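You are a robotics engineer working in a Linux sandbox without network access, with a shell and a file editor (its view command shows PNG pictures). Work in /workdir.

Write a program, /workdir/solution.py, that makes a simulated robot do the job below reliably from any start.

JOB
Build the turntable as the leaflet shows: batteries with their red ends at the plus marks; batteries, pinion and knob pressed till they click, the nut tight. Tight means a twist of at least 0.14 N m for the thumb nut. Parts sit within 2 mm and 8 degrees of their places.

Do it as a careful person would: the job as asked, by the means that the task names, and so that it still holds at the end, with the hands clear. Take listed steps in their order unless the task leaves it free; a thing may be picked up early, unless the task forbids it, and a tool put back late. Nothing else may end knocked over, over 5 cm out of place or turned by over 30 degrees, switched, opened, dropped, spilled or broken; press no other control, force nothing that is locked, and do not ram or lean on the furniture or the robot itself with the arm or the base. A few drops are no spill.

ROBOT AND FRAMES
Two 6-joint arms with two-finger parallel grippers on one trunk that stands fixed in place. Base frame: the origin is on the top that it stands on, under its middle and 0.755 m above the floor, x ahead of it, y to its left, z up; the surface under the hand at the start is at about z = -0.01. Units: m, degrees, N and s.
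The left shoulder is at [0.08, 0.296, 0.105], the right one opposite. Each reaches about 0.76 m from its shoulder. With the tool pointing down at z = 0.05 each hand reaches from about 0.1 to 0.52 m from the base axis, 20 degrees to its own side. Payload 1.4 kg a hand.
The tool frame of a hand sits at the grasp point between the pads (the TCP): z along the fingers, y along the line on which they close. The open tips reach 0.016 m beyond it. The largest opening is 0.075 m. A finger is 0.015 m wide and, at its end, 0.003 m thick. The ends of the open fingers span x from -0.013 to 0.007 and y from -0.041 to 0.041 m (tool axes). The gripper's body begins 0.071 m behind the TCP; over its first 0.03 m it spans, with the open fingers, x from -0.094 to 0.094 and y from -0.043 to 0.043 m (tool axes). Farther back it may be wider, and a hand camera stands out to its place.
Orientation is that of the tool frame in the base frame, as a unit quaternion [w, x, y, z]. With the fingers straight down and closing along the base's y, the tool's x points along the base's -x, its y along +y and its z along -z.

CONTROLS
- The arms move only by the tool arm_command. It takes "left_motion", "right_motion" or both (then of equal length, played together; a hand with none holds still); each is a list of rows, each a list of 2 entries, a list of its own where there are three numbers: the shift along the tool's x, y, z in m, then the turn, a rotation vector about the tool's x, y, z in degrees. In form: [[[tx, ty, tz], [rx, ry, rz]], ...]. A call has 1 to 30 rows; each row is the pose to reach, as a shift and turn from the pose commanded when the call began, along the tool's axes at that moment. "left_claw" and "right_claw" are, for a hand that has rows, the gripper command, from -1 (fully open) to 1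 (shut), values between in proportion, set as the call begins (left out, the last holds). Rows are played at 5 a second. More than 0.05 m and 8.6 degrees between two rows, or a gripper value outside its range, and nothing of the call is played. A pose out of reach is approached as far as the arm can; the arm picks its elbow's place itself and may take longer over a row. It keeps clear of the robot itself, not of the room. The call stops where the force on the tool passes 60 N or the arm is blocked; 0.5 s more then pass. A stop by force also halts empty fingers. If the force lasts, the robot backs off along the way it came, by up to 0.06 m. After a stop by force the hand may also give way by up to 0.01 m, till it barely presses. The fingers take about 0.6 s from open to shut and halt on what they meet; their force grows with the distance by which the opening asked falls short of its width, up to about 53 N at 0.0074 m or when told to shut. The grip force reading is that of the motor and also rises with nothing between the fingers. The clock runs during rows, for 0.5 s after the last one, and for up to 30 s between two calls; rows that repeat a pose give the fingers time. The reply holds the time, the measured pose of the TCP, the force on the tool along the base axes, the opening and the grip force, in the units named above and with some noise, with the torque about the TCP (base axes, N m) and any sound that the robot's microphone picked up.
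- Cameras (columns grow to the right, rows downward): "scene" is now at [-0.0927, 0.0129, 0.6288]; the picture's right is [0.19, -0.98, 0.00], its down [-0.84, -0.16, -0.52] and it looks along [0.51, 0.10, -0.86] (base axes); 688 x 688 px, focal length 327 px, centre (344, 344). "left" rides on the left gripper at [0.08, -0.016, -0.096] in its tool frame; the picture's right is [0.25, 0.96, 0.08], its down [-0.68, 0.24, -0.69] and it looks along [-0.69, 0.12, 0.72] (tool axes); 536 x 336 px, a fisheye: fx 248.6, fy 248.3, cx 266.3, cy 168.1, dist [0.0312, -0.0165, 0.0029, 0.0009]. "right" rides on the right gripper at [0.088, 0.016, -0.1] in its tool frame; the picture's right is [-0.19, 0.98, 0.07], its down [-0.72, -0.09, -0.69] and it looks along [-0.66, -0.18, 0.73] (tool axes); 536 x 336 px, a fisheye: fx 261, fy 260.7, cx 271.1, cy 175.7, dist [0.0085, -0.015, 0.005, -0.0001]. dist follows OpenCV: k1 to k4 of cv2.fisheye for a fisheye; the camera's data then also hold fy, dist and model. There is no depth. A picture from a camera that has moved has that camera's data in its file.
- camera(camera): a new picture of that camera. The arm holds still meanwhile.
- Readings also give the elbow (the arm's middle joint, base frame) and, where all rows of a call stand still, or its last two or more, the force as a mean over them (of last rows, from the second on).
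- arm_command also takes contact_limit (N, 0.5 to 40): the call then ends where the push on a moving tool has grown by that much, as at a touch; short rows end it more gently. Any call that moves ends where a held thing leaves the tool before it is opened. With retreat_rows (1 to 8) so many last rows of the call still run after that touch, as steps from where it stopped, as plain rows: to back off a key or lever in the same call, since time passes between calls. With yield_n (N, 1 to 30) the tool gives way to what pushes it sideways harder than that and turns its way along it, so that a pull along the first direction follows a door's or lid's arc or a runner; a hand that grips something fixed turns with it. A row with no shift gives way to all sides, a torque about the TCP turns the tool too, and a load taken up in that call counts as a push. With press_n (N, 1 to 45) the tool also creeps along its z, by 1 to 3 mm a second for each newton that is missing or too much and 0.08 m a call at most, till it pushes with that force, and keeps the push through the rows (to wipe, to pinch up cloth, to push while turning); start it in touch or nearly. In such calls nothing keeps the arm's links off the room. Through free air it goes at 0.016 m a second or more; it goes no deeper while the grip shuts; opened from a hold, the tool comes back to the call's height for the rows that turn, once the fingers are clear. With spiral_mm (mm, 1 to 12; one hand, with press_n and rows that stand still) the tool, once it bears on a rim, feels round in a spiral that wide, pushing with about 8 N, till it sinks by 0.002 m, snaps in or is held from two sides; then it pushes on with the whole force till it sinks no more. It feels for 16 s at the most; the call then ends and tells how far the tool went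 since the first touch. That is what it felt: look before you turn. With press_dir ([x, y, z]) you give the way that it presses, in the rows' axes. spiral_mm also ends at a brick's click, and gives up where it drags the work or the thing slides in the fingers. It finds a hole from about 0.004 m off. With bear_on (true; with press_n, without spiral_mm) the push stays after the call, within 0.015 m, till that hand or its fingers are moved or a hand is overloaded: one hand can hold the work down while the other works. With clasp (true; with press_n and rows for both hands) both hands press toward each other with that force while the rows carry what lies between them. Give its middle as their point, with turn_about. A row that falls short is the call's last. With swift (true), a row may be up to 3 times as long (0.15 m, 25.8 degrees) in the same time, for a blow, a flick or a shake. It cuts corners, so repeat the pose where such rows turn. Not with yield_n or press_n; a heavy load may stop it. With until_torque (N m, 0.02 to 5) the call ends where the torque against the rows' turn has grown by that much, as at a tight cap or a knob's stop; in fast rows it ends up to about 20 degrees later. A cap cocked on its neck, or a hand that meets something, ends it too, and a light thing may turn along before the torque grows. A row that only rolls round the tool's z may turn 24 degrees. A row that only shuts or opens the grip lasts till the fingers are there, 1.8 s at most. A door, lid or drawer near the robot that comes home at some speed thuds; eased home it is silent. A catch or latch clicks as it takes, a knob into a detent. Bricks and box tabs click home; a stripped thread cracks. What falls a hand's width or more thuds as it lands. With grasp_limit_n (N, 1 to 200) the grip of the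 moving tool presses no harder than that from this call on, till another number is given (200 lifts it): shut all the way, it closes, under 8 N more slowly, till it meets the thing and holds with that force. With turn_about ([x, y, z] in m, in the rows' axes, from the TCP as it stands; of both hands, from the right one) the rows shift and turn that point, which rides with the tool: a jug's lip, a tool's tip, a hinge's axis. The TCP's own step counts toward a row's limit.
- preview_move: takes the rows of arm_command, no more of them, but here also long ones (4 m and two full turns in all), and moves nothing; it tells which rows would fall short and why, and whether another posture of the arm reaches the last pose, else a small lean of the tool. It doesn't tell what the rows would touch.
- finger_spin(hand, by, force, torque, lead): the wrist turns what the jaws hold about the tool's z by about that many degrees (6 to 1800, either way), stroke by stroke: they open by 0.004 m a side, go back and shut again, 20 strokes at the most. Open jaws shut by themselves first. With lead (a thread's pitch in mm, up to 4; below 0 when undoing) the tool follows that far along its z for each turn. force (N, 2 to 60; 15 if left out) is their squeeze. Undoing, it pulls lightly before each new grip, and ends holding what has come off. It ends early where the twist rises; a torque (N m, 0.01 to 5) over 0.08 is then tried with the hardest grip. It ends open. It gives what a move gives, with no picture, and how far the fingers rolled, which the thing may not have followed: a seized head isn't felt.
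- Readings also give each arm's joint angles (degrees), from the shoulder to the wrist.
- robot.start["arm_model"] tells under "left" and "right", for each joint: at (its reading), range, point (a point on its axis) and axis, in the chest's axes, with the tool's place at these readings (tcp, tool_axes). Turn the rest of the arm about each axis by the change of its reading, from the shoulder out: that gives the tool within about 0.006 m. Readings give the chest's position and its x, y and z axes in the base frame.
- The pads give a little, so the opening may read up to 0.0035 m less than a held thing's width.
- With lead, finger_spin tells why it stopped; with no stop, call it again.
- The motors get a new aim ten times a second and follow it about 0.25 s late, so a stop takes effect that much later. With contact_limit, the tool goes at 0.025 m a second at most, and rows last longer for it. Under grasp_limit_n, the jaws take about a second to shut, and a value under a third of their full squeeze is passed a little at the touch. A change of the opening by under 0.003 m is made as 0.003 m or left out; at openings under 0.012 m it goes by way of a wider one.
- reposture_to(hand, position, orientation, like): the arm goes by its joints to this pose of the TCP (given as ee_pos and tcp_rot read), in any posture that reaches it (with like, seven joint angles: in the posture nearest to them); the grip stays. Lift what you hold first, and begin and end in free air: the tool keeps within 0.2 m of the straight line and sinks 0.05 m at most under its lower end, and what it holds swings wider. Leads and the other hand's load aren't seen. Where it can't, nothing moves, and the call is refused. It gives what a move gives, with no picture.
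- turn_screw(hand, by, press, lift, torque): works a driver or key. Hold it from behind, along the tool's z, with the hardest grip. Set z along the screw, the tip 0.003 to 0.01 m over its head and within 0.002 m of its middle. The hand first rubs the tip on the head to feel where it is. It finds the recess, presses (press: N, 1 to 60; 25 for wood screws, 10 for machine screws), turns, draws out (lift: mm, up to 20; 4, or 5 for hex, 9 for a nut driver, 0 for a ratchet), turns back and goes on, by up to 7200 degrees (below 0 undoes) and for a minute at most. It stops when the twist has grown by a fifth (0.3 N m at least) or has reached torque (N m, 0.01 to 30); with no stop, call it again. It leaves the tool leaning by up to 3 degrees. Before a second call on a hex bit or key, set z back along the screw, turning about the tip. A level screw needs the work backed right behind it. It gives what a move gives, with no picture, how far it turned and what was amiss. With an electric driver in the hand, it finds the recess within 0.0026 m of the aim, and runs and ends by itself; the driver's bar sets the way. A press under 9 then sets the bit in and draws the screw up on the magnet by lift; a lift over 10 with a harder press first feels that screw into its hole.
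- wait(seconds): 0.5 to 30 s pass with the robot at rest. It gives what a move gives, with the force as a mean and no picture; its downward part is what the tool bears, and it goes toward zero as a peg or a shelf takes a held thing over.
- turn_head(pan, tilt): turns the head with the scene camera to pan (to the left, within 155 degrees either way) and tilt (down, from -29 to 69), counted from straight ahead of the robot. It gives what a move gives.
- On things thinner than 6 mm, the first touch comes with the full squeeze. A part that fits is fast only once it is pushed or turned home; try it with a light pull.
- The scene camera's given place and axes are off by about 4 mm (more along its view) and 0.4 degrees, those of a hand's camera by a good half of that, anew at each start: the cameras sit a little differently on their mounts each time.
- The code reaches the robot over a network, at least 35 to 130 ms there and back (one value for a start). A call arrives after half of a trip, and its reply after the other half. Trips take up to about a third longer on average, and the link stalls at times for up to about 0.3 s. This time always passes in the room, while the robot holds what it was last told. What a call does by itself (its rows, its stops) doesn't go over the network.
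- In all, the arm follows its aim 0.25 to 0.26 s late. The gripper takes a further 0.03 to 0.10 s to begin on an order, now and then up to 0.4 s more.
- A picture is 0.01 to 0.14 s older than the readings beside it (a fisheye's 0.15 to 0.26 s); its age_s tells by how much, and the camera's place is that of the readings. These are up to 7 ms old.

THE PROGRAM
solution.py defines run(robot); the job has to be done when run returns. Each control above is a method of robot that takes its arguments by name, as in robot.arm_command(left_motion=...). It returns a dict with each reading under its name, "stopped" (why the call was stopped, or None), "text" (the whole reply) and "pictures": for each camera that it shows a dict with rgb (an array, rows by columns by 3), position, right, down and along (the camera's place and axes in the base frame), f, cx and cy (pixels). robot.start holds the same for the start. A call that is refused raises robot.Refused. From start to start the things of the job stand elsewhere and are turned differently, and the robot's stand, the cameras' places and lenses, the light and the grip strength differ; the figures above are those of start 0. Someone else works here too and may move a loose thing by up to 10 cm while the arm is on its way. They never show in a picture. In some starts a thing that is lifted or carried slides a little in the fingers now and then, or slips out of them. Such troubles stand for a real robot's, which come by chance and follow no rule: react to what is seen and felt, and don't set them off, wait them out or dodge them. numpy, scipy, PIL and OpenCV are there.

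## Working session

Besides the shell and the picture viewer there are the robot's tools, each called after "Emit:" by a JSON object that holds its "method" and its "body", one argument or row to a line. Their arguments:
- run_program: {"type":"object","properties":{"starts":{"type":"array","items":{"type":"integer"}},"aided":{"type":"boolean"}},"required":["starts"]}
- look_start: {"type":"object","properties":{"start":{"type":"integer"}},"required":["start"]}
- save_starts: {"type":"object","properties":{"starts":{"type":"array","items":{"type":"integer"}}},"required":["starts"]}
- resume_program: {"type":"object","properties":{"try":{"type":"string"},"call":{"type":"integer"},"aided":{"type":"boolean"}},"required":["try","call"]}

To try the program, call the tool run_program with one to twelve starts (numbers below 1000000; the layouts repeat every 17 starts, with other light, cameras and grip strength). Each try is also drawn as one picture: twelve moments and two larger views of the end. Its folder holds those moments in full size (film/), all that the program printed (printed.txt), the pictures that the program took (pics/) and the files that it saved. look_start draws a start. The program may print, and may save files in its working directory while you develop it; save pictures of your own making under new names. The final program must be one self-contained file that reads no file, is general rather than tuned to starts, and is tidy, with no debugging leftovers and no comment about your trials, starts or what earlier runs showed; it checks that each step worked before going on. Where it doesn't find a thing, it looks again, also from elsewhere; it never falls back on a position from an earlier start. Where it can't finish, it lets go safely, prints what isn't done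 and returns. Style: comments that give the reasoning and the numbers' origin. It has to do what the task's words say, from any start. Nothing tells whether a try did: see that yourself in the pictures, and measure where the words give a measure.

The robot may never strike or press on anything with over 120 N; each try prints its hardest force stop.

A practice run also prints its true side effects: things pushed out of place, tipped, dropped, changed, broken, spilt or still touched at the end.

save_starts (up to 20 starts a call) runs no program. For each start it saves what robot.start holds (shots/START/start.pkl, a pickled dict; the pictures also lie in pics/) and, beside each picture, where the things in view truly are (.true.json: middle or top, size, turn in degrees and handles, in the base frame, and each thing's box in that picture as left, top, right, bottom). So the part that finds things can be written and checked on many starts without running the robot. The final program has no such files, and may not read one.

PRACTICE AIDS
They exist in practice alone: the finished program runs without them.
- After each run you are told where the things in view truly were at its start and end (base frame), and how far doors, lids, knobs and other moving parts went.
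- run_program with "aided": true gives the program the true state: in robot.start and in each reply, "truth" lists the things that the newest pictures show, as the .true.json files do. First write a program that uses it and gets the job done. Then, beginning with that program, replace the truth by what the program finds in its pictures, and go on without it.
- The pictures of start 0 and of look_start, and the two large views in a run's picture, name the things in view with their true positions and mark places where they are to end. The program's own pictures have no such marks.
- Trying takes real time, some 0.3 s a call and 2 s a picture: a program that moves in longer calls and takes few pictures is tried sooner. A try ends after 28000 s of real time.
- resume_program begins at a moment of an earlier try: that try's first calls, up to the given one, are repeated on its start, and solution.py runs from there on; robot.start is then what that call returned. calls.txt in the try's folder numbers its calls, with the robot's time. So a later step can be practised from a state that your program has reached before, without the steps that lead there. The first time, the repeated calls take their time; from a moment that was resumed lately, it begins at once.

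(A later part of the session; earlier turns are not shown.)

```bash
cd /workdir; cat src/85_handle*
```

```text
# ----------------------------------------------------------------------------
# Picking parts up and putting them down.
# ----------------------------------------------------------------------------

def see_loose(room, part, picture, slide, doubt=None, least_mark=0.27):
    """Corrects a part's pose by a picture, and returns the doubt that is left."""
    wide = part.spread(6, 2, 1, 5) if room.is_flat_under(part) else part.spread(8, 6, 4, 5)
    fit = sight(room, part, picture, wide if doubt is None else doubt, slide)
    if fit.support < 0.75:
        # The outline may have caught the wrong one of two edges that run side by side.
        other = max((sight(room, part, picture, wide, slide, side * nudge)
                     for nudge in np.linalg.cholesky(wide).T for side in (-1, 1)), key=lambda each: each.support)
        log('NOTE refit', round(fit.support, 2), round(other.support, 2))
        if other.support > fit.support + 0.2:
            fit = other
    mark = mark_of(room, part, fit, picture)
    log('loose', part.kind.name, (fit.pose[:3, 3] - part.pose[:3, 3]) * 1e3, difference(part.pose, fit.pose)[3:], round(fit.support, 2), fit.count, 'mark', round(mark, 2)); show('loose', room, part, fit.pose, picture)
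    if mark < least_mark:
        raise Missing(part)
    part.pose = fit.pose
    # A picture tells least about the distance, and the ground sets a bound to that.
    backward = picture.eye - part.middle
    part.pose = shift(*backward / backward[2] * max(0, room.sunk(part) - 3 * MM)) @ part.pose
    # From one place of the arm to the next, its errors change a little.
    return fit.doubt + part.spread(1.2, 1.2, 0.2, 1)


def see_load(arm, picture):
    """Corrects the held part's pose in the fingers. Along the line of sight one picture tells
    little, so the part is taken to be about as it was gripped, unless it has plainly slid."""
    def fit_round(grip, deviations, slide):
        arm.held.pose = arm.pose @ grip
        return sight(arm.room, arm.held, picture, wobble(deviations, shift(z=-PINCH) @ grip), slide)

    fit = fit_round(arm.first_grip, [1.5, 0.7, 1, 0.5, 1, 0.5], 0)
    if fit.support < 0.75:
        moved = max((fit_round(arm.grip, [3, 0.7, 4, 0.5, 8, 0.5], slide) for slide in (0, 18)),
                    key=lambda each: each.support)
        log('slid?', round(moved.support, 2), moved.count, difference(fit.pose, moved.pose))
        if moved.support > fit.support + 0.2:
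            fit, arm.first_grip = moved, inverse(arm.pose) @ moved.pose
    arm.held.pose, arm.grip = fit.pose, inverse(arm.pose) @ fit.pose
    log('load', arm.held.kind.name, arm.grip[:3, 3] * 1e3, arm.grip[:3, 2], difference(arm.first_grip, arm.grip), round(fit.support, 2), fit.count); show('load', arm.room, arm.held, fit.pose, picture)


def gripped(pose):
    """How a part at this pose in the tool frame comes to lie between the pads as they close."""
    axis = pose[:3, 2]
    pose = about(PINCH * UP, swing(axis, axis * [1, 0, 1])) @ pose
    pose = pose @ turn(z=heading(pose[1, :3]) - 90)
    return shift(y=-pose[1, 3]) @ pose


def reach_for(leg):
    """Brings the open fingers round the part. Returns the tool's pose for the grip."""
    arm, part, room = leg.arm, leg.part, leg.arm.room
    hold = inverse(part.pose) @ leg.tool

    def above(height, aside=0.0):
        return arm.links.raised(part.pose @ hold @ shift(y=aside), height)

    # A view from the side and one from straight above cross at the part, and so give its height.
    space = Space(arm)
    _, side_view = cheapest([(height / 60 + 0.05 / abs(y), above(height, y))
                             for height in (60, 80) for y in (-0.05, 0.05, -0.03, 0.03)],
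                            lambda view: space.cost(view, leg.opening, enough=0.02), limit=CRAMPED)
    arm.travel(above(60) if side_view is None else side_view, leg.opening)
    doubt = see_loose(room, part, arm.look(), 20)
    arm.travel(above(40))
    doubt = see_loose(room, part, arm.look(), 6, doubt)
    planned, seen = (Space(arm, part).cost(tool, leg.opening, daring=DARING) for tool in (leg.tool, above(0)))
    log('cramp', round(planned, 1), round(seen, 1), round(length(difference(leg.tool, above(0))), 1))
    # With each visit, it takes more to make a new plan worth while.
    part.visits += 1
    if seen > max(planned, CRAMPED / 2) + part.visits ** 2:
        raise Trouble(f"the {part.kind.name} leaves the hand less room than it seemed")
    # The lower finger of a rolled hand meets the ground the earlier, the wider the hand is open.
    rise = ground_rises(room, leg.tool, leg.opening)
    for _ in range(3):
        arm.settle(above(rise + 10 + part.kind.depth / 2), 1)
        # A last correction sideways would let the hand sag, so the way ends going down.
        for height in (4, 0):
            arm.slide(above(rise + height))
            if arm.force[2] > 6 and length(difference(above(rise + height), arm.pose)) > 9:
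                raise Trouble("the hand has met something")
        part.pose = sight(room, part, arm.look(), doubt).pose
        log('at grasp', difference(above(rise), arm.pose), round(rise, 1)); truth_of(room, part)
        miss = difference(above(rise), arm.pose)[:3] * [1, 0.7, 1]
        if length(miss) < 2.3:
            break
    # Fingers that closed from farther off would flick the part away. Along the line of sight, the picture may err.
    if length(miss - 0.5 * np.outer(*[unit(arm.mount[:3, 3])] * 2) @ miss) > 5:
        raise Trouble(f"the hand doesn't get down to the {part.kind.name}")
    return above(0)


def pick_up(leg):
    arm, part, room, kind = leg.arm, leg.part, leg.arm.room, leg.part.kind
    room.failed.append(leg.tool)
    tool = reach_for(leg)
    if ground_rises(room, leg.tool, leg.opening) > 0.5 or abs(tool[:3, 1] @ part.pose[:3, 2]) > 0.25:
        # The fingers close step by step, so that the hand has time to sink and the part to turn.
        for width in np.arange(kind.width + 1, leg.opening - 3, 4)[::-1]:
            arm.slide(shift(z=(ground_rises(room, leg.tool, width) - 1.5) * MM) @ tool, width=width)
    arm.set_fingers(0, rows=5)
    if arm.width > kind.width + 2:
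        # The fingertips may have caught a wider step just below.
        arm.set_fingers(leg.opening, rows=3)
        arm.slide(shift(z=3 * MM) @ tool)
        arm.set_fingers(0, rows=5)
    if not arm.holds(kind):
        arm.set_fingers(leg.opening)
        raise Missing(part)
    room.failed.pop()
    arm.held = part
    arm.grip = arm.first_grip = gripped(inverse(arm.pose) @ part.pose)
    arm.lift(50)
    see_load(arm, arm.look())


def best_release(arm, poses, spare, headroom, preference=lambda tool: 0):
    """Of some poses for the held part, the one that leaves the hand the most room."""
    kind = arm.held.kind
    options = [(cost + preference(tool), tool) for cost, tool in rated(arm.room, kind, poses @ inverse(arm.grip))]
    cost, tool = best_grasp(Space(arm), kind, options, lambda _: kind.width + spare, 3, headroom)
    if tool is None:
        raise Trouble(f"the hand has no room to let go of the {kind.name}")
    log('release', round(cost, 1), arm.links.joints(tool))
    return tool @ arm.grip


def let_go(arm, spare):
    part, arm.held = arm.held, None
    arm.set_fingers(part.kind.width + spare, rows=3)
    clear = arm.links.raised(arm.pose, 45)
    arm.lift(45)
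    # The robot halts where a finger that still touched the part comes off it.
    arm.settle(clear, 10)


def put_down(arm, stops):
    """Sets the held part on the table, at one of these poses."""
    part = arm.held
    pose = best_release(arm, np.vstack([stop @ spins_of(stop, part.kind is RED_GEAR) for stop in stops]), SPARE, 0)
    arm.travel(arm.links.raised(pose @ inverse(arm.grip), 50))
    see_load(arm, arm.look())
    for height in (25, 10):
        arm.slide(arm.links.raised(pose @ inverse(arm.grip), height))
    # A hand that still presses would jump down as it opens.
    arm.lift(arm.sink(25, 2))
    log('down', (part.pose[:3, 3] - pose[:3, 3]) * 1e3)
    part.pose = placed(pose, np.r_[part.pose[:2, 3], pose[2, 3]])
    let_go(arm, SPARE)
    # A part that has toppled still covers some of its outline.
    see_loose(arm.room, part, arm.look(), 12, least_mark=0.45 if part.kind.rolls else 0.27)
    truth_of(arm.room, part)
```

```bash
cd /workdir; cat src/90_assemble*
```

```text
# ----------------------------------------------------------------------------
# Building parts in.
# ----------------------------------------------------------------------------

# Friction leaves the tool up to 2 mm off its command, depending on the way it came. Coming the
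# same way each time makes that error the same, so it can be taken out. Rows: mm up and sideways.
STROKE = ((10, 0), (16, 0), (17, 4), (14, 2), (11, 0), (8, 0), (5, 0), (2.5, 0), (0, 0), (0, 0))
AIMS = np.mgrid[-4:4.1:0.25, -4:4.1:0.25].transpose(1, 2, 0)  # mm round where a seat is seen
PITCH = 1 * MM  # of the spindle's thread
TIGHT = 0.35  # N m: the 0.14 that is asked for, and on top twice the wrist's friction of 0.1


def see_housing(room, picture, slide=0):
    """Corrects the housing's pose, if the picture shows it well enough. Returns False if it should and doesn't."""
    doubt = spread(15, 3, 0.5, 5) if slide else spread(2, 2, 0.4, 0.4)
    before = room.housing.pose
    room.housing.pose = placed(turn(z=heading(before[:3, 0])), before[:3, 3])
    fit = sight(room, room.housing, picture, doubt, slide)
    # A wrong pose finds edges for up to 0.43 of the outline, or 0.53 if it may slide.
    seen = fit.support > (0.55 if slide else 0.47) and fit.count > 40
    log('housing', difference(before, fit.pose), round(fit.support, 2), fit.count)
    room.place(room.housing, fit.pose if seen else before)
    # A clear view has over 300 points of the outline; past the held platter there are far fewer.
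    return seen or fit.count < 150


def see_hole(arm, picture):
    """Turns the held platter's frame to its square hole. The hole mirrors what is below it, so only the
    edges' directions are used: with their angles taken four times, all of a square's sides agree."""
    patch = np.mgrid[-11:11:0.25, -11:11:0.25, PLATTER.top:PLATTER.top + 1].T[0] * MM
    edges = edge_field(picture.sample(picture.pixels(apply(arm.held.pose, patch))))[length(patch[..., :2]) < 11 * MM]
    spin = turn(z=np.angle((edges ** 2 / (abs(edges) + 1e-9)).sum(), deg=True) / 4)
    log('hole', heading(spin[:3, 0]), abs((edges ** 2 / (abs(edges) + 1e-9)).sum()) / abs(edges).sum(), heading((arm.held.pose @ spin)[:3, 0]) % 90); truth_of(arm.room, arm.held)
    arm.grip, arm.first_grip = arm.grip @ spin, arm.first_grip @ spin


class Fitting:
    """The work on one part, from when it is held over the housing till it sits."""

    def __init__(self, arm, seat):
        self.arm, self.seat, self.room, self.part = arm, seat, arm.room, arm.held
        poses = self.room.housing.pose @ seat.pose @ spins_of(seat.pose)
        if seat.kind is PLATTER:
            # Its square hole has to meet the red gear's square.
            see_hole(arm, arm.look())
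            gear, = (part for part in self.room.parts if part.kind is RED_GEAR)
            poses = placed(gear.pose, poses[0, :3, 3]) @ spins_of(gear.pose, square=True)
        # The nut is brought with the wrist turned back, ready to run it on.
        pose = best_release(arm, poses, SPARE_AT_SEAT, seat.headroom,
                            lambda tool: (seat.kind is NUT) * ((arm.links.joints(tool)[5] - 90) / 50) ** 2)
        self.target = placed(inverse(self.room.housing.pose) @ pose, seat.pose[:3, 3])

    def tool_at(self, height):
        """The tool's pose when the part's foot is this high (mm) in the housing, right over its seat."""
        return (self.room.housing.pose @ shift(z=(height - self.seat.place[2]) * MM) @ self.target
                @ inverse(self.arm.grip))

    def offset(self, height):
        """How far (mm) the part's foot is from that place, along the base's axes."""
        place = apply(self.room.housing.pose, np.r_[self.seat.place[:2], height] * MM)
        return (apply(self.part.pose, self.seat.foot) - place) / MM

    def measure(self):
        """Sees the part and the housing in one picture, so that the arm's errors drop out."""
        picture = self.arm.look()
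        see_housing(self.room, picture)
        see_load(self.arm, picture)
        return picture

    def arrive(self):
        """Comes in higher than the spindle, and makes sure that the housing is still there."""
        def high_above():
            return self.arm.links.raised(self.tool_at(self.seat.approach), max(95 - self.seat.approach, 22))

        self.arm.travel(high_above())
        picture = self.arm.look()
        see_load(self.arm, picture)
        if self.seat.kind is PLATTER:
            see_hole(self.arm, picture)
        if not (see_housing(self.room, picture) or see_housing(self.room, picture, slide=30)):
            raise Missing(self.room.housing)
        self.arm.settle(high_above(), 3)

    def stroke(self, move):
        end = shift(*move * MM) @ self.arm.pose
        sideways = unit(np.cross(UP, end[:3, 3] - self.arm.links.base))
        self.arm.play([shift(*(up * UP + aside * sideways) * MM) @ end for up, aside in STROKE])

    def enter(self, entry):
        """Pecks lightly at the likeliest places, till the part sinks below this height."""
        arm, depth = self.arm, min(4, (entry - self.seat.place[2]) / 2)
        arm.settle(self.tool_at(entry + 17), 1.2)
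        self.stroke(-self.offset(entry + 4))
        self.measure()
        log('PECK hover', self.offset(entry))
        aim, move, belief = np.zeros(2), -self.offset(entry - 2), 1 / (1 + length(AIMS) ** 2) ** 2
        for _ in range(20):
            self.stroke(move)
            lag = arm.sink(self.offset(entry - depth - 1)[2], 1.7)
            sight_line = unit(self.part.middle - self.measure().eye)
            height = self.offset(entry)[2]
            log('PECK', aim, self.offset(entry), round(lag, 1), arm.force); truth_of(self.room, self.part)
            if height < -depth or arm.clicked:
                return arm.lift(lag) if lag > 1 else None
            if lag >= 1.7 and height < 4:
                # It rests on the rim, whose height is known: that tells how far from the camera it is.
                self.part.pose = shift(*np.clip(-height, -2, 2) * MM * sight_line / sight_line[2]) @ self.part.pose
                arm.grip = arm.first_grip = inverse(arm.pose) @ self.part.pose
                belief *= 1 - 0.7 * np.exp(-2 * length(AIMS - self.offset(entry)[:2]) ** 2)
            last, aim = aim, AIMS.reshape(-1, 2)[cv2.GaussianBlur(belief, (0, 0), 2).argmax()]
            # Landings scatter by a millimetre, so only part of each miss is made good.
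            move = np.r_[aim - last + 0.6 * (last - self.offset(entry)[:2]), lag]
        raise Trouble(f"the {self.part.kind.name} doesn't find its seat")

    def wiggle(self, twist):
        """Goes once round a small circle, twisting to and fro, to get the part past a step or teeth."""
        start, foot = self.arm.pose, apply(self.part.pose, self.seat.foot)
        self.arm.play([shift(*3 * MM * point) @ about(foot, turn(z=twist * point[1])) @ start
                       for point in np.tile(circle(8), (2, 1))] + [start] * 2)

    def lower(self):
        """Lets the part slide down to its seat, and presses it home."""
        arm, seat = self.arm, self.seat
        height = seat.place[2]
        for _ in range(5):
            lag = arm.sink(self.offset(height - 4)[2], 3, lambda: -0.5 * self.offset(height)[:2])
            self.measure()
            log('LOWER', self.offset(height), round(lag, 1), arm.force); truth_of(self.room, self.part)
            if seat.clicks or self.offset(height)[2] < 2.5:
                break
            self.wiggle(8)
        arm.lift(lag)
        if seat.clicks or seat.kind in (MOTOR, POST):
            arm.press(apply(arm.grip, seat.foot), 15, 70 if seat.clicks else 10)
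            log('PRESS', arm.clicked)

    def push_home(self):
        """Presses on the part's top, in case that the fingers that held it have met the housing first."""
        arm, tips = self.arm, 16 * MM * UP
        top = apply(self.room.housing.pose, self.seat.place * MM)
        top[2] = apply(self.part.pose, self.part.kind.skin)[:, 2].max()
        arm.set_fingers(4, rows=4)  # so the fingertips straddle a round back or a shaft
        for height in (15, 5):
            arm.settle(placed(arm.pose, top + height * MM * UP) @ shift(*-tips), 1)
        arm.lift(arm.sink(12, 3))
        arm.press(tips, 15, 70)
        log('NOTE push_home', arm.clicked)
        arm.lift(30)
        arm.set_fingers(self.part.kind.width + SPARE)
        if not arm.clicked:
            raise Trouble(f"the {self.part.kind.name} doesn't click")

    def check(self):
        """Looks whether the part, let go of, sits where it should."""
        room, part, picture = self.room, self.part, self.arm.look()
        see_housing(room, picture)
        part.pose = room.housing.pose @ self.target
        seated = sight(room, part, picture, part.spread(0.7, 1, 2, 3))
        free = sight(room, part, picture, part.spread(0.7, 5, 2, 3), slide=10)
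        fit = free if free.support > seated.support + 0.05 and free.pose[2, 3] > seated.pose[2, 3] else seated
        part.pose = fit.pose
        log('SEAT', part.kind.name, self.offset(self.seat.place[2]), difference(room.housing.pose @ self.target, fit.pose)[3:], round(fit.support, 2), fit.count); truth_of(room, part); show('seat', room, part, fit.pose, picture)
        seen, low = fit.support > 0.35, self.offset(self.seat.place[2])[2] < 2.5
        if self.seat.filled and not (seen and low):
            raise Defeat(f"the {part.kind.name} is fast, but doesn't seem to sit right")
        if not seen:
            raise Missing(part)
        if not low:
            raise Trouble(f"the {part.kind.name} sits too high")
        self.note_seated(difference(room.housing.pose @ self.target, fit.pose)[5])

    def note_seated(self, spin=0.0):
        self.part.seat, self.seat.filled = self.target @ turn(z=spin), True
        self.room.place(self.room.housing, self.room.housing.pose)

    def turn_nut(self, angle):
        """Turns the nut clockwise. The light grip slips before the thread could strip.
        Returns whether the nut has come to bear."""
        arm, start, centre = self.arm, self.arm.pose, self.room.housing.pose[:3, 3]
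        rows = [about(centre, turn(z=-step)) @ shift(z=-PITCH * step / 360) @ start for step in steps(0, angle, 8)[1:]]
        return bool(arm.play(rows, until_torque=0.12))

    def tighten(self):
        """Twists the nut in small steps with the hardest grip. Returns whether it is tight."""
        arm, centre = self.arm, self.room.housing.pose[:3, 3]
        arm.set_fingers(0, rows=3, grasp_limit_n=200)
        twists = [0]
        while len(twists) < 16 and min(twists[-2:]) < TIGHT:
            # The last step is repeated in place, so that one noisy reading doesn't end it.
            arm.play([about(centre, turn(z=-0.7 * (twists[-1] < TIGHT))) @ arm.pose] * 3)
            twists.append(arm.moment[2])
        log('TIGHT', np.array(twists))
        return min(twists[-2:]) >= TIGHT

    def screw_down(self):
        arm, links = self.arm, self.arm.links

        def hold(yaw):
            # Fingertips 7 mm above the nut's seat hold it well from the thread's top to its end.
            return placed(turn(z=yaw) @ DOWN, apply(self.room.housing.pose, (self.seat.place + 23 * UP) * MM))

        space = Space(arm)
        yaws = [links.yaw(hold(yaw)) for yaw in range(0, 360, 6) if space.cost(hold(yaw), 40) < 3]
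        arm.sink(3, 2)
        # Lifting the nut now would lift the housing, so a stroke that fails is just followed by the next.
        for _ in range(30):
            with contextlib.suppress(Trouble):
                arm.set_fingers(0, rows=4, grasp_limit_n=15)
                if arm.width < NUT.width / 2:
                    break
                arm.held = self.part
                # 12 degrees are kept for tightening.
                bears = self.turn_nut(np.clip(links.yaw(arm.pose) - min(yaws) - 12, 8, 232))
                log('NUT', min(yaws), max(yaws), bears, arm.moment)
                if bears and self.tighten():
                    return self.note_seated()
            with contextlib.suppress(Trouble):
                arm.held = None
                arm.set_fingers(40, grasp_limit_n=200)
                arm.play([hold(yaw) for yaw in (*np.arange(links.yaw(arm.pose), max(yaws), 8), max(yaws))])
                see_housing(self.room, arm.look()); truth_of(self.room, self.part)
                arm.settle(hold(max(yaws)), 1)
        else:
            raise Defeat("the nut doesn't get tight")
        arm.held = None
        arm.set_fingers(40, grasp_limit_n=200)
        raise Missing(self.part)

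    def build_in(self):
        arm, seat = self.arm, self.seat
        self.arrive()
        arm.clicked = False
        try:
            for entry in sorted({seat.approach, seat.entry}, reverse=True):
                self.enter(entry)
            if seat.kind is NUT:
                self.screw_down()
            else:
                self.lower()
            let_go(arm, SPARE_AT_SEAT)
            if seat.clicks and not arm.clicked:
                self.push_home()
        finally:
            # A click is proof enough, whatever has gone wrong since.
            if seat.clicks and arm.clicked:
                self.note_seated()
        if not seat.clicks:
            self.check()
```

```bash
cd /workdir; cat src/60_arm* src/25_models* src/50_room*
```

```text
# ----------------------------------------------------------------------------
# One arm with its camera.
# ----------------------------------------------------------------------------

def read_pose(reply, side):
    pose = shift(*reply[side + "_ee_pos"])
    pose[:3, :3] = Rotation.from_quat(np.roll(reply[side + "_tcp_rot"], -1)).as_matrix()
    return pose


def camera_pose(data):
    pose = shift(*data["position"])
    pose[:3, :3] = Rotation.from_matrix(np.c_[data["right"], data["down"], data["along"]]).as_matrix()
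    return pose


def as_rows(moves):
    return [[(move[:3] * MM).tolist(), move[3:].tolist()] for move in np.round(moves, 2)]


class Arm:
    def __init__(self, robot, side, room):
        self.robot, self.side, self.room = robot, side, room
        self.links = Linkage(side)
        self.rest = self.lookout(40 if side == "left" else 0)
        self.other = None
        self.gains = np.ones(3)
        # The part in the fingers, its pose in the tool frame as last seen, and as it was gripped.
        self.held = self.grip = self.first_grip = None
        self.clicked = False
        self.note(robot.start)
        self.aim = self.reading  # the commanded pose, but for an unknown constant
        self.data = robot.start["pictures"].get(side) or robot.camera(camera=side)["pictures"][side]
        self.given_mount = self.mount = inverse(self.reading) @ camera_pose(self.data)

    def note(self, reply):
        self.reading = read_pose(reply, self.side)
        self.width = reply[self.side + "_gripper_width"] / MM
        self.force, self.moment = (np.array(reply[self.side + name]) for name in ("_wrist_force", "_moment"))
        if self.held:
            self.held.pose = self.pose @ self.grip
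        return reply

    @property
    def pose(self):
        """Where the tool truly is, as well as that is known."""
        return self.links.true_pose(self.reading)

    def look(self):
        self.data = self.robot.camera(camera=self.side)["pictures"][self.side]
        self.reading = camera_pose(self.data) @ inverse(self.given_mount)
        return self.develop(self.data, self.width)

    def develop(self, data, width):
        """A picture from the camera's data, with the calibration as it is now."""
        tool = self.links.true_pose(camera_pose(data) @ inverse(self.given_mount))
        return Picture(data, tool @ self.mount, self.gains, (finger_solids(width), tool))

    def send(self, moves, width=None, **options):
        """One arm_command, with rows given as steps for nudged()."""
        options[self.side + "_motion"] = as_rows(moves)
        if width is not None:
            options[self.side + "_claw"] = float(np.clip(1 - 2 * width / OPEN, -1, 1))
        expected = nudged(self.reading, moves[-1])
        try:
            reply = self.note(self.robot.arm_command(**options))
        except self.robot.Refused as refusal:
            raise Trouble(f"a move was refused: {refusal}") from None
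        self.aim = self.reading if reply["stopped"] else nudged(self.aim, moves[-1])
        # A pop tells that a part has come off again.
        for sound in re.findall(r"\b(snap|click|pop)", reply["text"]):
            self.clicked = sound != "pop"
        harmless = "torque grew" if self.held else "left the tool"
        if reply["stopped"] and harmless not in reply["stopped"]:
            raise Trouble(reply["stopped"])
        if "out of reach" in reply["text"] and length(difference(expected, self.reading)) > 15:
            raise Trouble("a pose was out of reach")
        return reply

    def play(self, poses, width=None, **options):
        """Moves through these poses, and returns why it stopped short, if so. Rows count from the last command,
        not from where the soft joints have come to rest, so rows taken from the reading also cancel the sag."""
        ahead, stopped = [self.links.reading(pose) for pose in poses], None
        while ahead and not stopped:
            # A call takes 30 rows, at most 50 mm and 8.6 degrees apart.
            rows = [self.reading]
            while ahead and len(rows) <= 30:
                move = difference(rows[-1], ahead[0])
                count = np.ceil(max(length(move[:3]) / 48, length(move[3:]) / 8.4))
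                rows.append(nudged(rows[-1], move / count) if count > 1 else ahead.pop(0))
            stopped = self.send([difference(rows[0], row) for row in rows[1:]], width, **options)["stopped"]
            # Friction and light touches account for up to 20 N.
            if length(self.force) > 30:
                raise Trouble("the hand has met something")
        return stopped

    def spare(self, pose, width):
        """How much nearer (mm, up to 16) than this pose the robot would let the hand come to its column."""
        # The answer depends on where the other arm is, and much on the opening.
        self.other.park()
        if not self.held and abs(self.width - width) > 3:
            self.fly(self.rest, width)
        inward = unit((self.links.base - pose[:3, 3]) * [1, 1, 0])
        way = self.links.sweep(self.pose, self.links.raised(pose, 60), pace=4)[-12:]
        poses = way + [shift(*(gap * inward + rise * UP) * MM) @ pose for gap in range(0, 17, 2) for rise in (15, 0)]
        moves = [difference(self.reading, self.links.reading(each)) for each in poses]
        for last, move in zip(moves, moves[1:]):
            # Beyond half a turn the rows have to count on, or they would go back the long way round.
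            if last[3:] @ move[3:] < -90 ** 2:
                move[3:] -= 360 * unit(move[3:])
        text = self.robot.preview_move(**{self.side + "_motion": as_rows(moves)})["text"]
        barred = [int(row) - len(way) for rows in re.findall(r"short: row ([\d, ]+)", text) for row in rows.split(",")]
        return min(((row - 3) // 2 * 2 for row in barred if row >= 0), default=16)

    def slide(self, target, width=None):
        """A slow, straight move."""
        start = self.pose
        move = difference(start, target)
        count = int(max(length(move[:3]) / 20, length(move[3:]) / 6)) + 1
        self.play([nudged(start, move * k / count) for k in range(1, count + 1)] + [target], width)

    def lift(self, height):
        self.play([self.links.raised(self.pose, rise) for rise in (*np.arange(15, height, 15), height, height)])

    def settle(self, target, within, tries=3):
        """Repeats a move till friction leaves the tool this near (mm) to its target."""
        for _ in range(tries):
            if length(difference(self.pose, target) * [1, 1, 0.6, 0.5, 0.5, 0.3]) > within:
                self.slide(target)

    def set_fingers(self, width, rows=2, **options):
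        self.send(np.zeros((rows, 6)), width, **options)

    def holds(self, kind):
        """Whether the opening is that of such a part; the pads give by up to 3.5 mm."""
        return -4.5 < self.width - kind.width < 2

    # The force reading is mostly friction. How far the command has run ahead of the
    # tool tells a touch much better: one millimetre is about one newton.

    @property
    def lead(self):
        """The command as seen from the tool."""
        return inverse(self.reading) @ self.aim

    def lag(self, free_lead):
        """How far (mm) the tool has been held up since it had this lead."""
        return ((self.reading @ free_lead)[2, 3] - self.aim[2, 3]) / MM

    def command(self, aim):
        """Moves the command itself, 10 mm a row at most."""
        move = difference(self.aim, aim)
        return self.send([*np.linspace(0, move, 2 + int(length(move) / 8))[1:], move])

    def sink(self, depth, most_lag, sideways=lambda: np.zeros(2)):
        """Goes down by this depth (mm) or till the tool is held up, and returns the lag.
        Each step also goes sideways() mm."""
        free_lead, lowest = self.lead, self.pose[2, 3] - depth * MM
        while self.lag(free_lead) < most_lag and self.pose[2, 3] > lowest:
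            self.play([shift(*sideways() * MM, -2.5 * MM) @ self.pose] * 2)
            if self.lag(free_lead) < 0.6:
                free_lead = self.lead
        return self.lag(free_lead)

    def press(self, point, least, most):
        """Pushes a point of the tool frame down with the least force, and ever harder till it has clicked."""
        start, tool = self.aim, self.reading

        def moved():
            return apply(self.reading, point) - apply(tool, point)

        for force in np.arange(5, most + 1, 5):
            # The command follows the point as it sinks, and opposes a drift sideways.
            self.command(self.links.pushing(shift(*moved() * [-0.5, -0.5, 1]) @ start, tool, point, -force * UP))
            slipping = not self.held and length(moved()[:2]) > 5 * MM
            # The robot halts at 60 N.
            if (self.clicked and force >= least) or slipping or length(self.force) > 52:
                break
        # The force is taken off where the hand is now, as going back up would pull the part out again.
        for _ in range(2):
            self.command(shift(z=moved()[2]) @ start)

    def lookout(self, swivel, yaw=0):
        """A high pose near the arm's own foot, where it meets nothing even in an unknown room."""
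        return self.links.upright(swivel, 0.2, 0.15, yaw)

    def choose_rest(self):
        """An arm at rest is turned away from the other one as far as its wall allows."""
        space = Space(self)
        rests = [self.lookout(np.sign(self.links.base[1]) * swivel) for swivel in range(40, 0, -2)]
        self.rest = next((rest for rest in rests if space.arm_gaps(rest, OPEN)[1] > 0.045), self.rest)

    def park(self):
        if length(difference(self.pose, self.rest)) > 25:
            self.fly(self.rest)

    def travel(self, target, width=None):
        self.other.park()
        self.fly(target, width)

    def fly(self, target, width=None):
        """A move through the air that keeps clear of things."""
        for share in (1, 0.5, 0.2, 0):
            way = free_way(self, target, max(self.width, width or 0), share)
            log('way', share, len(way or []))
            if way:
                return self.play(way, width=width)
        raise Trouble("there is no free way for the hand")


# ----------------------------------------------------------------------------
# The kit and the hand. Sizes (mm) and colours are measured from close-up pictures.
# ----------------------------------------------------------------------------

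WHITE, STEEL, BLACK = (0.8, 0.8, 0.8), (0.5, 0.5, 0.5), (0.15, 0.15, 0.16)
RED, YELLOW, BLUE = (0.74, 0.22, 0.2), (0.8, 0.62, 0.15), (0.22, 0.38, 0.72)
WOOD, BOARD_BLUE = (0.6, 0.45, 0.28), (0.47, 0.53, 0.62)
GREEN, BRASS, DARK_BRASS = (0.24, 0.5, 0.33), (0.62, 0.45, 0.12), (0.38, 0.26, 0.06)

# The housing's frame lies on its underside, below the spindle; the knob is at -x, -y.
FLOOR = 7
BAYS = (-26, -52, -78)
SOCKETS = ((66, 62), (66, -62), (-66, -62), (-66, 62))
MOTOR_AT, BLUE_AT, YELLOW_AT, KNOB_AT = (32.42, 50.63), (45.92, 27.25), (36, 0), (-84, -89)


def housing_solids(plus_sides=()):
    """The empty housing. plus_sides tells for each bay on which side in y its plus mark is."""
    solids = [box((-95, 95), (-100, 100), (0, FLOOR), WHITE, outlined=False),
              Tube(14.9, FLOOR, 15.5, BLACK, MOTOR_AT, bore=12.45),
              Tube(4.7, FLOOR, 29.3, BLUE, BLUE_AT), Tube(2, 29.3, 44, STEEL, BLUE_AT, outlined=False),
              Tube(4.7, FLOOR, 36, YELLOW, YELLOW_AT), Tube(2, 36, 51, STEEL, YELLOW_AT, outlined=False),
              Tube(6.65, FLOOR, 45.4, RED), Tube(3, 45.4, 86, STEEL, outlined=False),
              Tube(11.1, FLOOR, 42.7, WHITE, KNOB_AT), Tube(3, 42.7, 52, STEEL, KNOB_AT, outlined=False)]
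    solids += [Tube(11, FLOOR, 22.2, WHITE, at, bore=8.65) for at in SOCKETS]
    for side in (-1, 1):
        solids += [box((97.1 * side, 100 * side), (-95, 95), (4, 40.5), WHITE),
                   box((-90, 90), (102.1 * side, 105 * side), (4, 40.5), WHITE)]
    for x, plus in itertools.zip_longest(BAYS, plus_sides):
        solids.append(box((x - 5, x + 5), (-26, 26), (FLOOR, 9.9), BLACK))
        for side in (-1, 1):
            solids.append(box((x - 8.6, x + 8.6), (26.1 * side, 29.3 * side), (FLOOR, 22.1),
                              RED if side == plus else BLACK))
            solids += [box((x + 7.9 * jaw, x + 10.5 * jaw), (14.3 * side, 19.8 * side), (FLOOR, 17.8), BLACK)
                       for jaw in (-1, 1)]
    return solids


def platter_solids(z=0.0):
    return [Tube(97.6, z, z + 4.8, BLACK), Tube(16.1, z + 4.8, z + 22, BLACK, lid=STEEL)]


OPEN = 75  # the fingers' widest opening


def finger_solids(width):
    """The fingers at this opening (mm) and their rail, in the tool frame."""
    solids = [box((-94, 7), (-48, 48), (-100, -60), BLACK, outlined=False)]
    for side in (-1, 1):
        tip, middle, root, back = (
            [(x, side * (width / 2 + y), z) for x in (x_min, 7.3) for y in (inner, outer)]
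            for z, x_min, inner, outer in ((14.5, -5.1, -0.2, 2.5), (-12.1, -28.2, 0.6, 7.25),
                                           (-48, -60.5, 3, 22.1), (-60, -94, 0, 25)))
        solids += [Block(tip + middle, BLACK), Block(middle + root, BLACK),
                   Block(root + back, BLACK, outlined=False)]
    return solids


class Kind:
    """A kind of part. Its frame lies in its underside, with z along its axis.

    It is gripped where it is this wide, with the fingertips at most `depth` below its top.
    """

    def __init__(self, name, solids, width=0, top=0, depth=0):
        self.name, self.solids = name, solids
        self.width, self.top, self.depth = width, top, depth
        self.skin = np.vstack([solid.skin(4 * MM) for solid in solids])
        self.radius, self.height = length(self.skin[:, :2]).max(), self.skin[:, 2].max()
        self.middle = UP * self.height / 2
        self.reach = length(self.skin - self.middle).max()
        self.rolls = self.height > 1.2 * self.radius  # it can lie on its side


HOUSING = Kind("housing", housing_solids())
BATTERY = Kind("battery", [Tube(6.9, 0, 34.2, GREEN), Tube(6.9, 34.2, 48.8, RED)], 14, 50, 25)
MOTOR = Kind("motor", [Tube(12, 0, 20.7, (0.45, 0.35, 0.25), lid=(0.7, 0.7, 0.75)), Tube(3.9, 20.7, 22.3, BRASS),
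                       Tube(1, 22.3, 32, STEEL, outlined=False)], 24, 20.7, 8)
PINION = Kind("pinion", [Tube(7.1, 0, 11.8, DARK_BRASS, bore=1.5, lid=BRASS)], 13, 12, 9)
BLUE_GEAR = Kind("blue gear", [Tube(20.4, 0, 4, BLUE), Tube(8, 4, 14, BLUE, bore=2)], 16, 14, 8)
YELLOW_GEAR = Kind("yellow gear", [Tube(21.8, 0, 4, YELLOW), Tube(8, 4, 14, YELLOW, bore=2)], 16, 14, 8)
RED_GEAR = Kind("red gear", [Tube(28.9, 0, 3.5, RED), Tube(11, 3.5, 8, RED), box((-7, 7), (-7, 7), (8, 17.5), RED),
                             Tube(3, 17.5, 17.55, (0.15, 0.03, 0.03))], 14, 17.5, 6.5)
POST = Kind("ball post", [Tube(7.85, 0, 39.7, BLACK), Tube(4.25, 39.7, 44, STEEL)], 16, 39.7, 16)
PLATTER = Kind("platter", platter_solids(), 32, 22, 14)
KNOB = Kind("speed knob", [Tube(10.1, 1, 15, BLACK)], 20, 16, 11)
NUT = Kind("thumb nut", [Tube(14.1, 0.8, 14.2, DARK_BRASS, lid=BRASS)], 28, 15, 10)


class Seat:
    """Where a part belongs in the housing (mm). Its foot, a point of its own frame, has to find the
    seat at the height `entry`, and may have to pass over the spindle's tip at `approach` before that."""

    def __init__(self, kind, at, height, entry, clicks=False, approach=0, posture=np.eye(4), foot=(0, 0, 0)):
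        self.kind, self.clicks, self.foot = kind, clicks, np.array(foot) * MM
        self.place, self.entry, self.approach = np.r_[at, height], entry, max(entry, approach)
        self.headroom = self.approach + 21 - height  # for the strokes with which the seat is sought
        self.pose = shift(*self.place * MM) @ posture @ shift(*-self.foot)
        self.filled = False


def leaflet_steps(plus_sides):
    """The seats in the leaflet's order. A battery's z points to its red end."""
    return [*(Seat(BATTERY, (x, 0), 16.9, 29, clicks=True, posture=turn(x=-90 * plus), foot=(0, 0, 25))
              for x, plus in zip(BAYS, plus_sides)),
            Seat(MOTOR, MOTOR_AT, 6, 15.5), Seat(PINION, MOTOR_AT, 29, 38, clicks=True),
            Seat(BLUE_GEAR, BLUE_AT, 29.3, 44.6), Seat(YELLOW_GEAR, YELLOW_AT, 36, 51.5),
            Seat(RED_GEAR, (0, 0), 45.4, 86), *(Seat(POST, at, 6.2, 22.2) for at in SOCKETS),
            Seat(PLATTER, (0, 0), 52.3, 63, approach=86), Seat(KNOB, KNOB_AT, 42, 54, clicks=True),
            Seat(NUT, (0, 0), 75.5, 86)]


# The kit lies on a blue board with a notch, low wooden holders and the leaflet's stand. The
# board's frame lies in the middle of its top. The room's walls begin just beyond its edges.
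BOARD = Kind("board", [*(Tube(15, 0, 9, WOOD, (-136.3, y), bore=9) for y in (203, 270, 337, 404)),
                       *(box((x - 2.5, x + 2.5), (-316.5, -292.5), (0, 5), WOOD)
                         for x in (113.4, 94.4, 52.4, 33.4, -9.6, -28.6))])
BOARD_THICKNESS, TABLE_EDGE, BACK_WALL, SIDE_WALLS = 9, -380, 183, 603
LEAFLET_FOOT = (-19, 153)
LEAFLET = np.array([(LEAFLET_FOOT[0] + 0.57 * z, LEAFLET_FOOT[1] + y, z)
                    for y in range(0, 431, 10) for z in range(0, 271, 10)]) * MM
# The robot's feet, in the base frame.
FEET = Kind("feet", [Tube(55, -10, 40, BLACK),
                     *(box((17, 104), (190 * side, 405 * side), (-10, 0), BLACK) for side in (-1, 1)),
                     *(box((24, 96), (198 * side, 398 * side), (0, 20), BLACK) for side in (-1, 1)),
                     *(Tube(35, 20, 60, BLACK, (60, 299 * side)) for side in (-1, 1))])


def board_covers(x, y):
    return (x > -175) & (abs(y) < 579) & ~((x < 74) & (-264 < y) & (y < -73))


# ----------------------------------------------------------------------------
# What is known of the room.
# ----------------------------------------------------------------------------

class Trouble(Exception):
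    """A step didn't work."""


class Missing(Trouble):
    """A part has to be looked for again."""

    def __init__(self, part, what="isn't where it was"):
        super().__init__(f"the {part.kind.name} {what}")
        self.part = part


class Defeat(Exception):
    """The job can't be finished."""


class Part:
    """A part that has been seen."""

    def __init__(self, kind, pose):
        self.kind, self.pose = kind, pose
        self.seat = None  # its pose in the housing's frame, once it is built in
        self.visits = 0  # how often a hand has come for it

    @property
    def middle(self):
        return apply(self.pose, self.kind.middle)

    def spread(self, xy, z, tilt, spin):
        return spread(xy, z, tilt, spin, self.pose, self.kind.middle)


class Room:
    def __init__(self):
        self.board = Part(BOARD, np.eye(4))
        self.housing = None
        self.parts = [self.board, Part(FEET, np.eye(4))]  # the housing will be one of them, too
        self.missed = []  # places where a part was thought to be, and wasn't
        self.failed = []  # tool poses with which a part was to be picked up, and wasn't

    @property
    def level(self):
        return self.board.pose[2, 3]

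    def on_board(self, points):
        """Points' x and y in the board's frame, in mm."""
        return np.moveaxis(apply(inverse(self.board.pose), points), -1, 0)[:2] / MM

    def ground(self, points):
        """The height of the board or the bare table below these points."""
        return self.level - BOARD_THICKNESS * MM * ~board_covers(*self.on_board(points))

    def is_flat_under(self, part):
        return np.ptp(self.ground(part.middle + part.kind.reach * circle(12))) == 0

    def sunk(self, part):
        """How deep a part's pose puts it into the ground. The board's edge is known to within 6 mm."""
        skin = apply(part.pose, part.kind.skin)
        return (self.ground(skin[:, None] + 6 * MM * circle(4)).min(1) - skin[:, 2]).max()

    def wall_gaps(self, points):
        x, y = self.on_board(points)
        return np.minimum(BACK_WALL - x, SIDE_WALLS - abs(y)) * MM

    def is_open(self, points):
        """Whether a part can lie there: on the table, within the walls, and not under the leaflet."""
        x, y = self.on_board(points)
        return (x > TABLE_EDGE) & (self.wall_gaps(points) > 0) & ((x < LEAFLET_FOOT[0]) | (y < LEAFLET_FOOT[1]))

    def place(self, part, pose):
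        part.pose = pose
        for other in self.parts:
            if other.seat is not None:
                other.pose = self.housing.pose @ other.seat

    def loose(self, kind):
        return [part for part in self.parts if part.kind is kind and part.seat is None]

    def beside(self, part):
        """Solids and poses of the other parts, which may hide this one or stand behind it."""
        return [(other.kind.solids, other.pose) for other in self.parts if other is not part
                and length(part.middle - other.middle) < part.kind.reach + other.kind.reach + 0.05]

    def points(self, without=None):
        """Points on everything that stands on the table."""
        return np.vstack([apply(self.board.pose, LEAFLET),
                          *(apply(part.pose, part.kind.skin) for part in self.parts if part is not without)])
```

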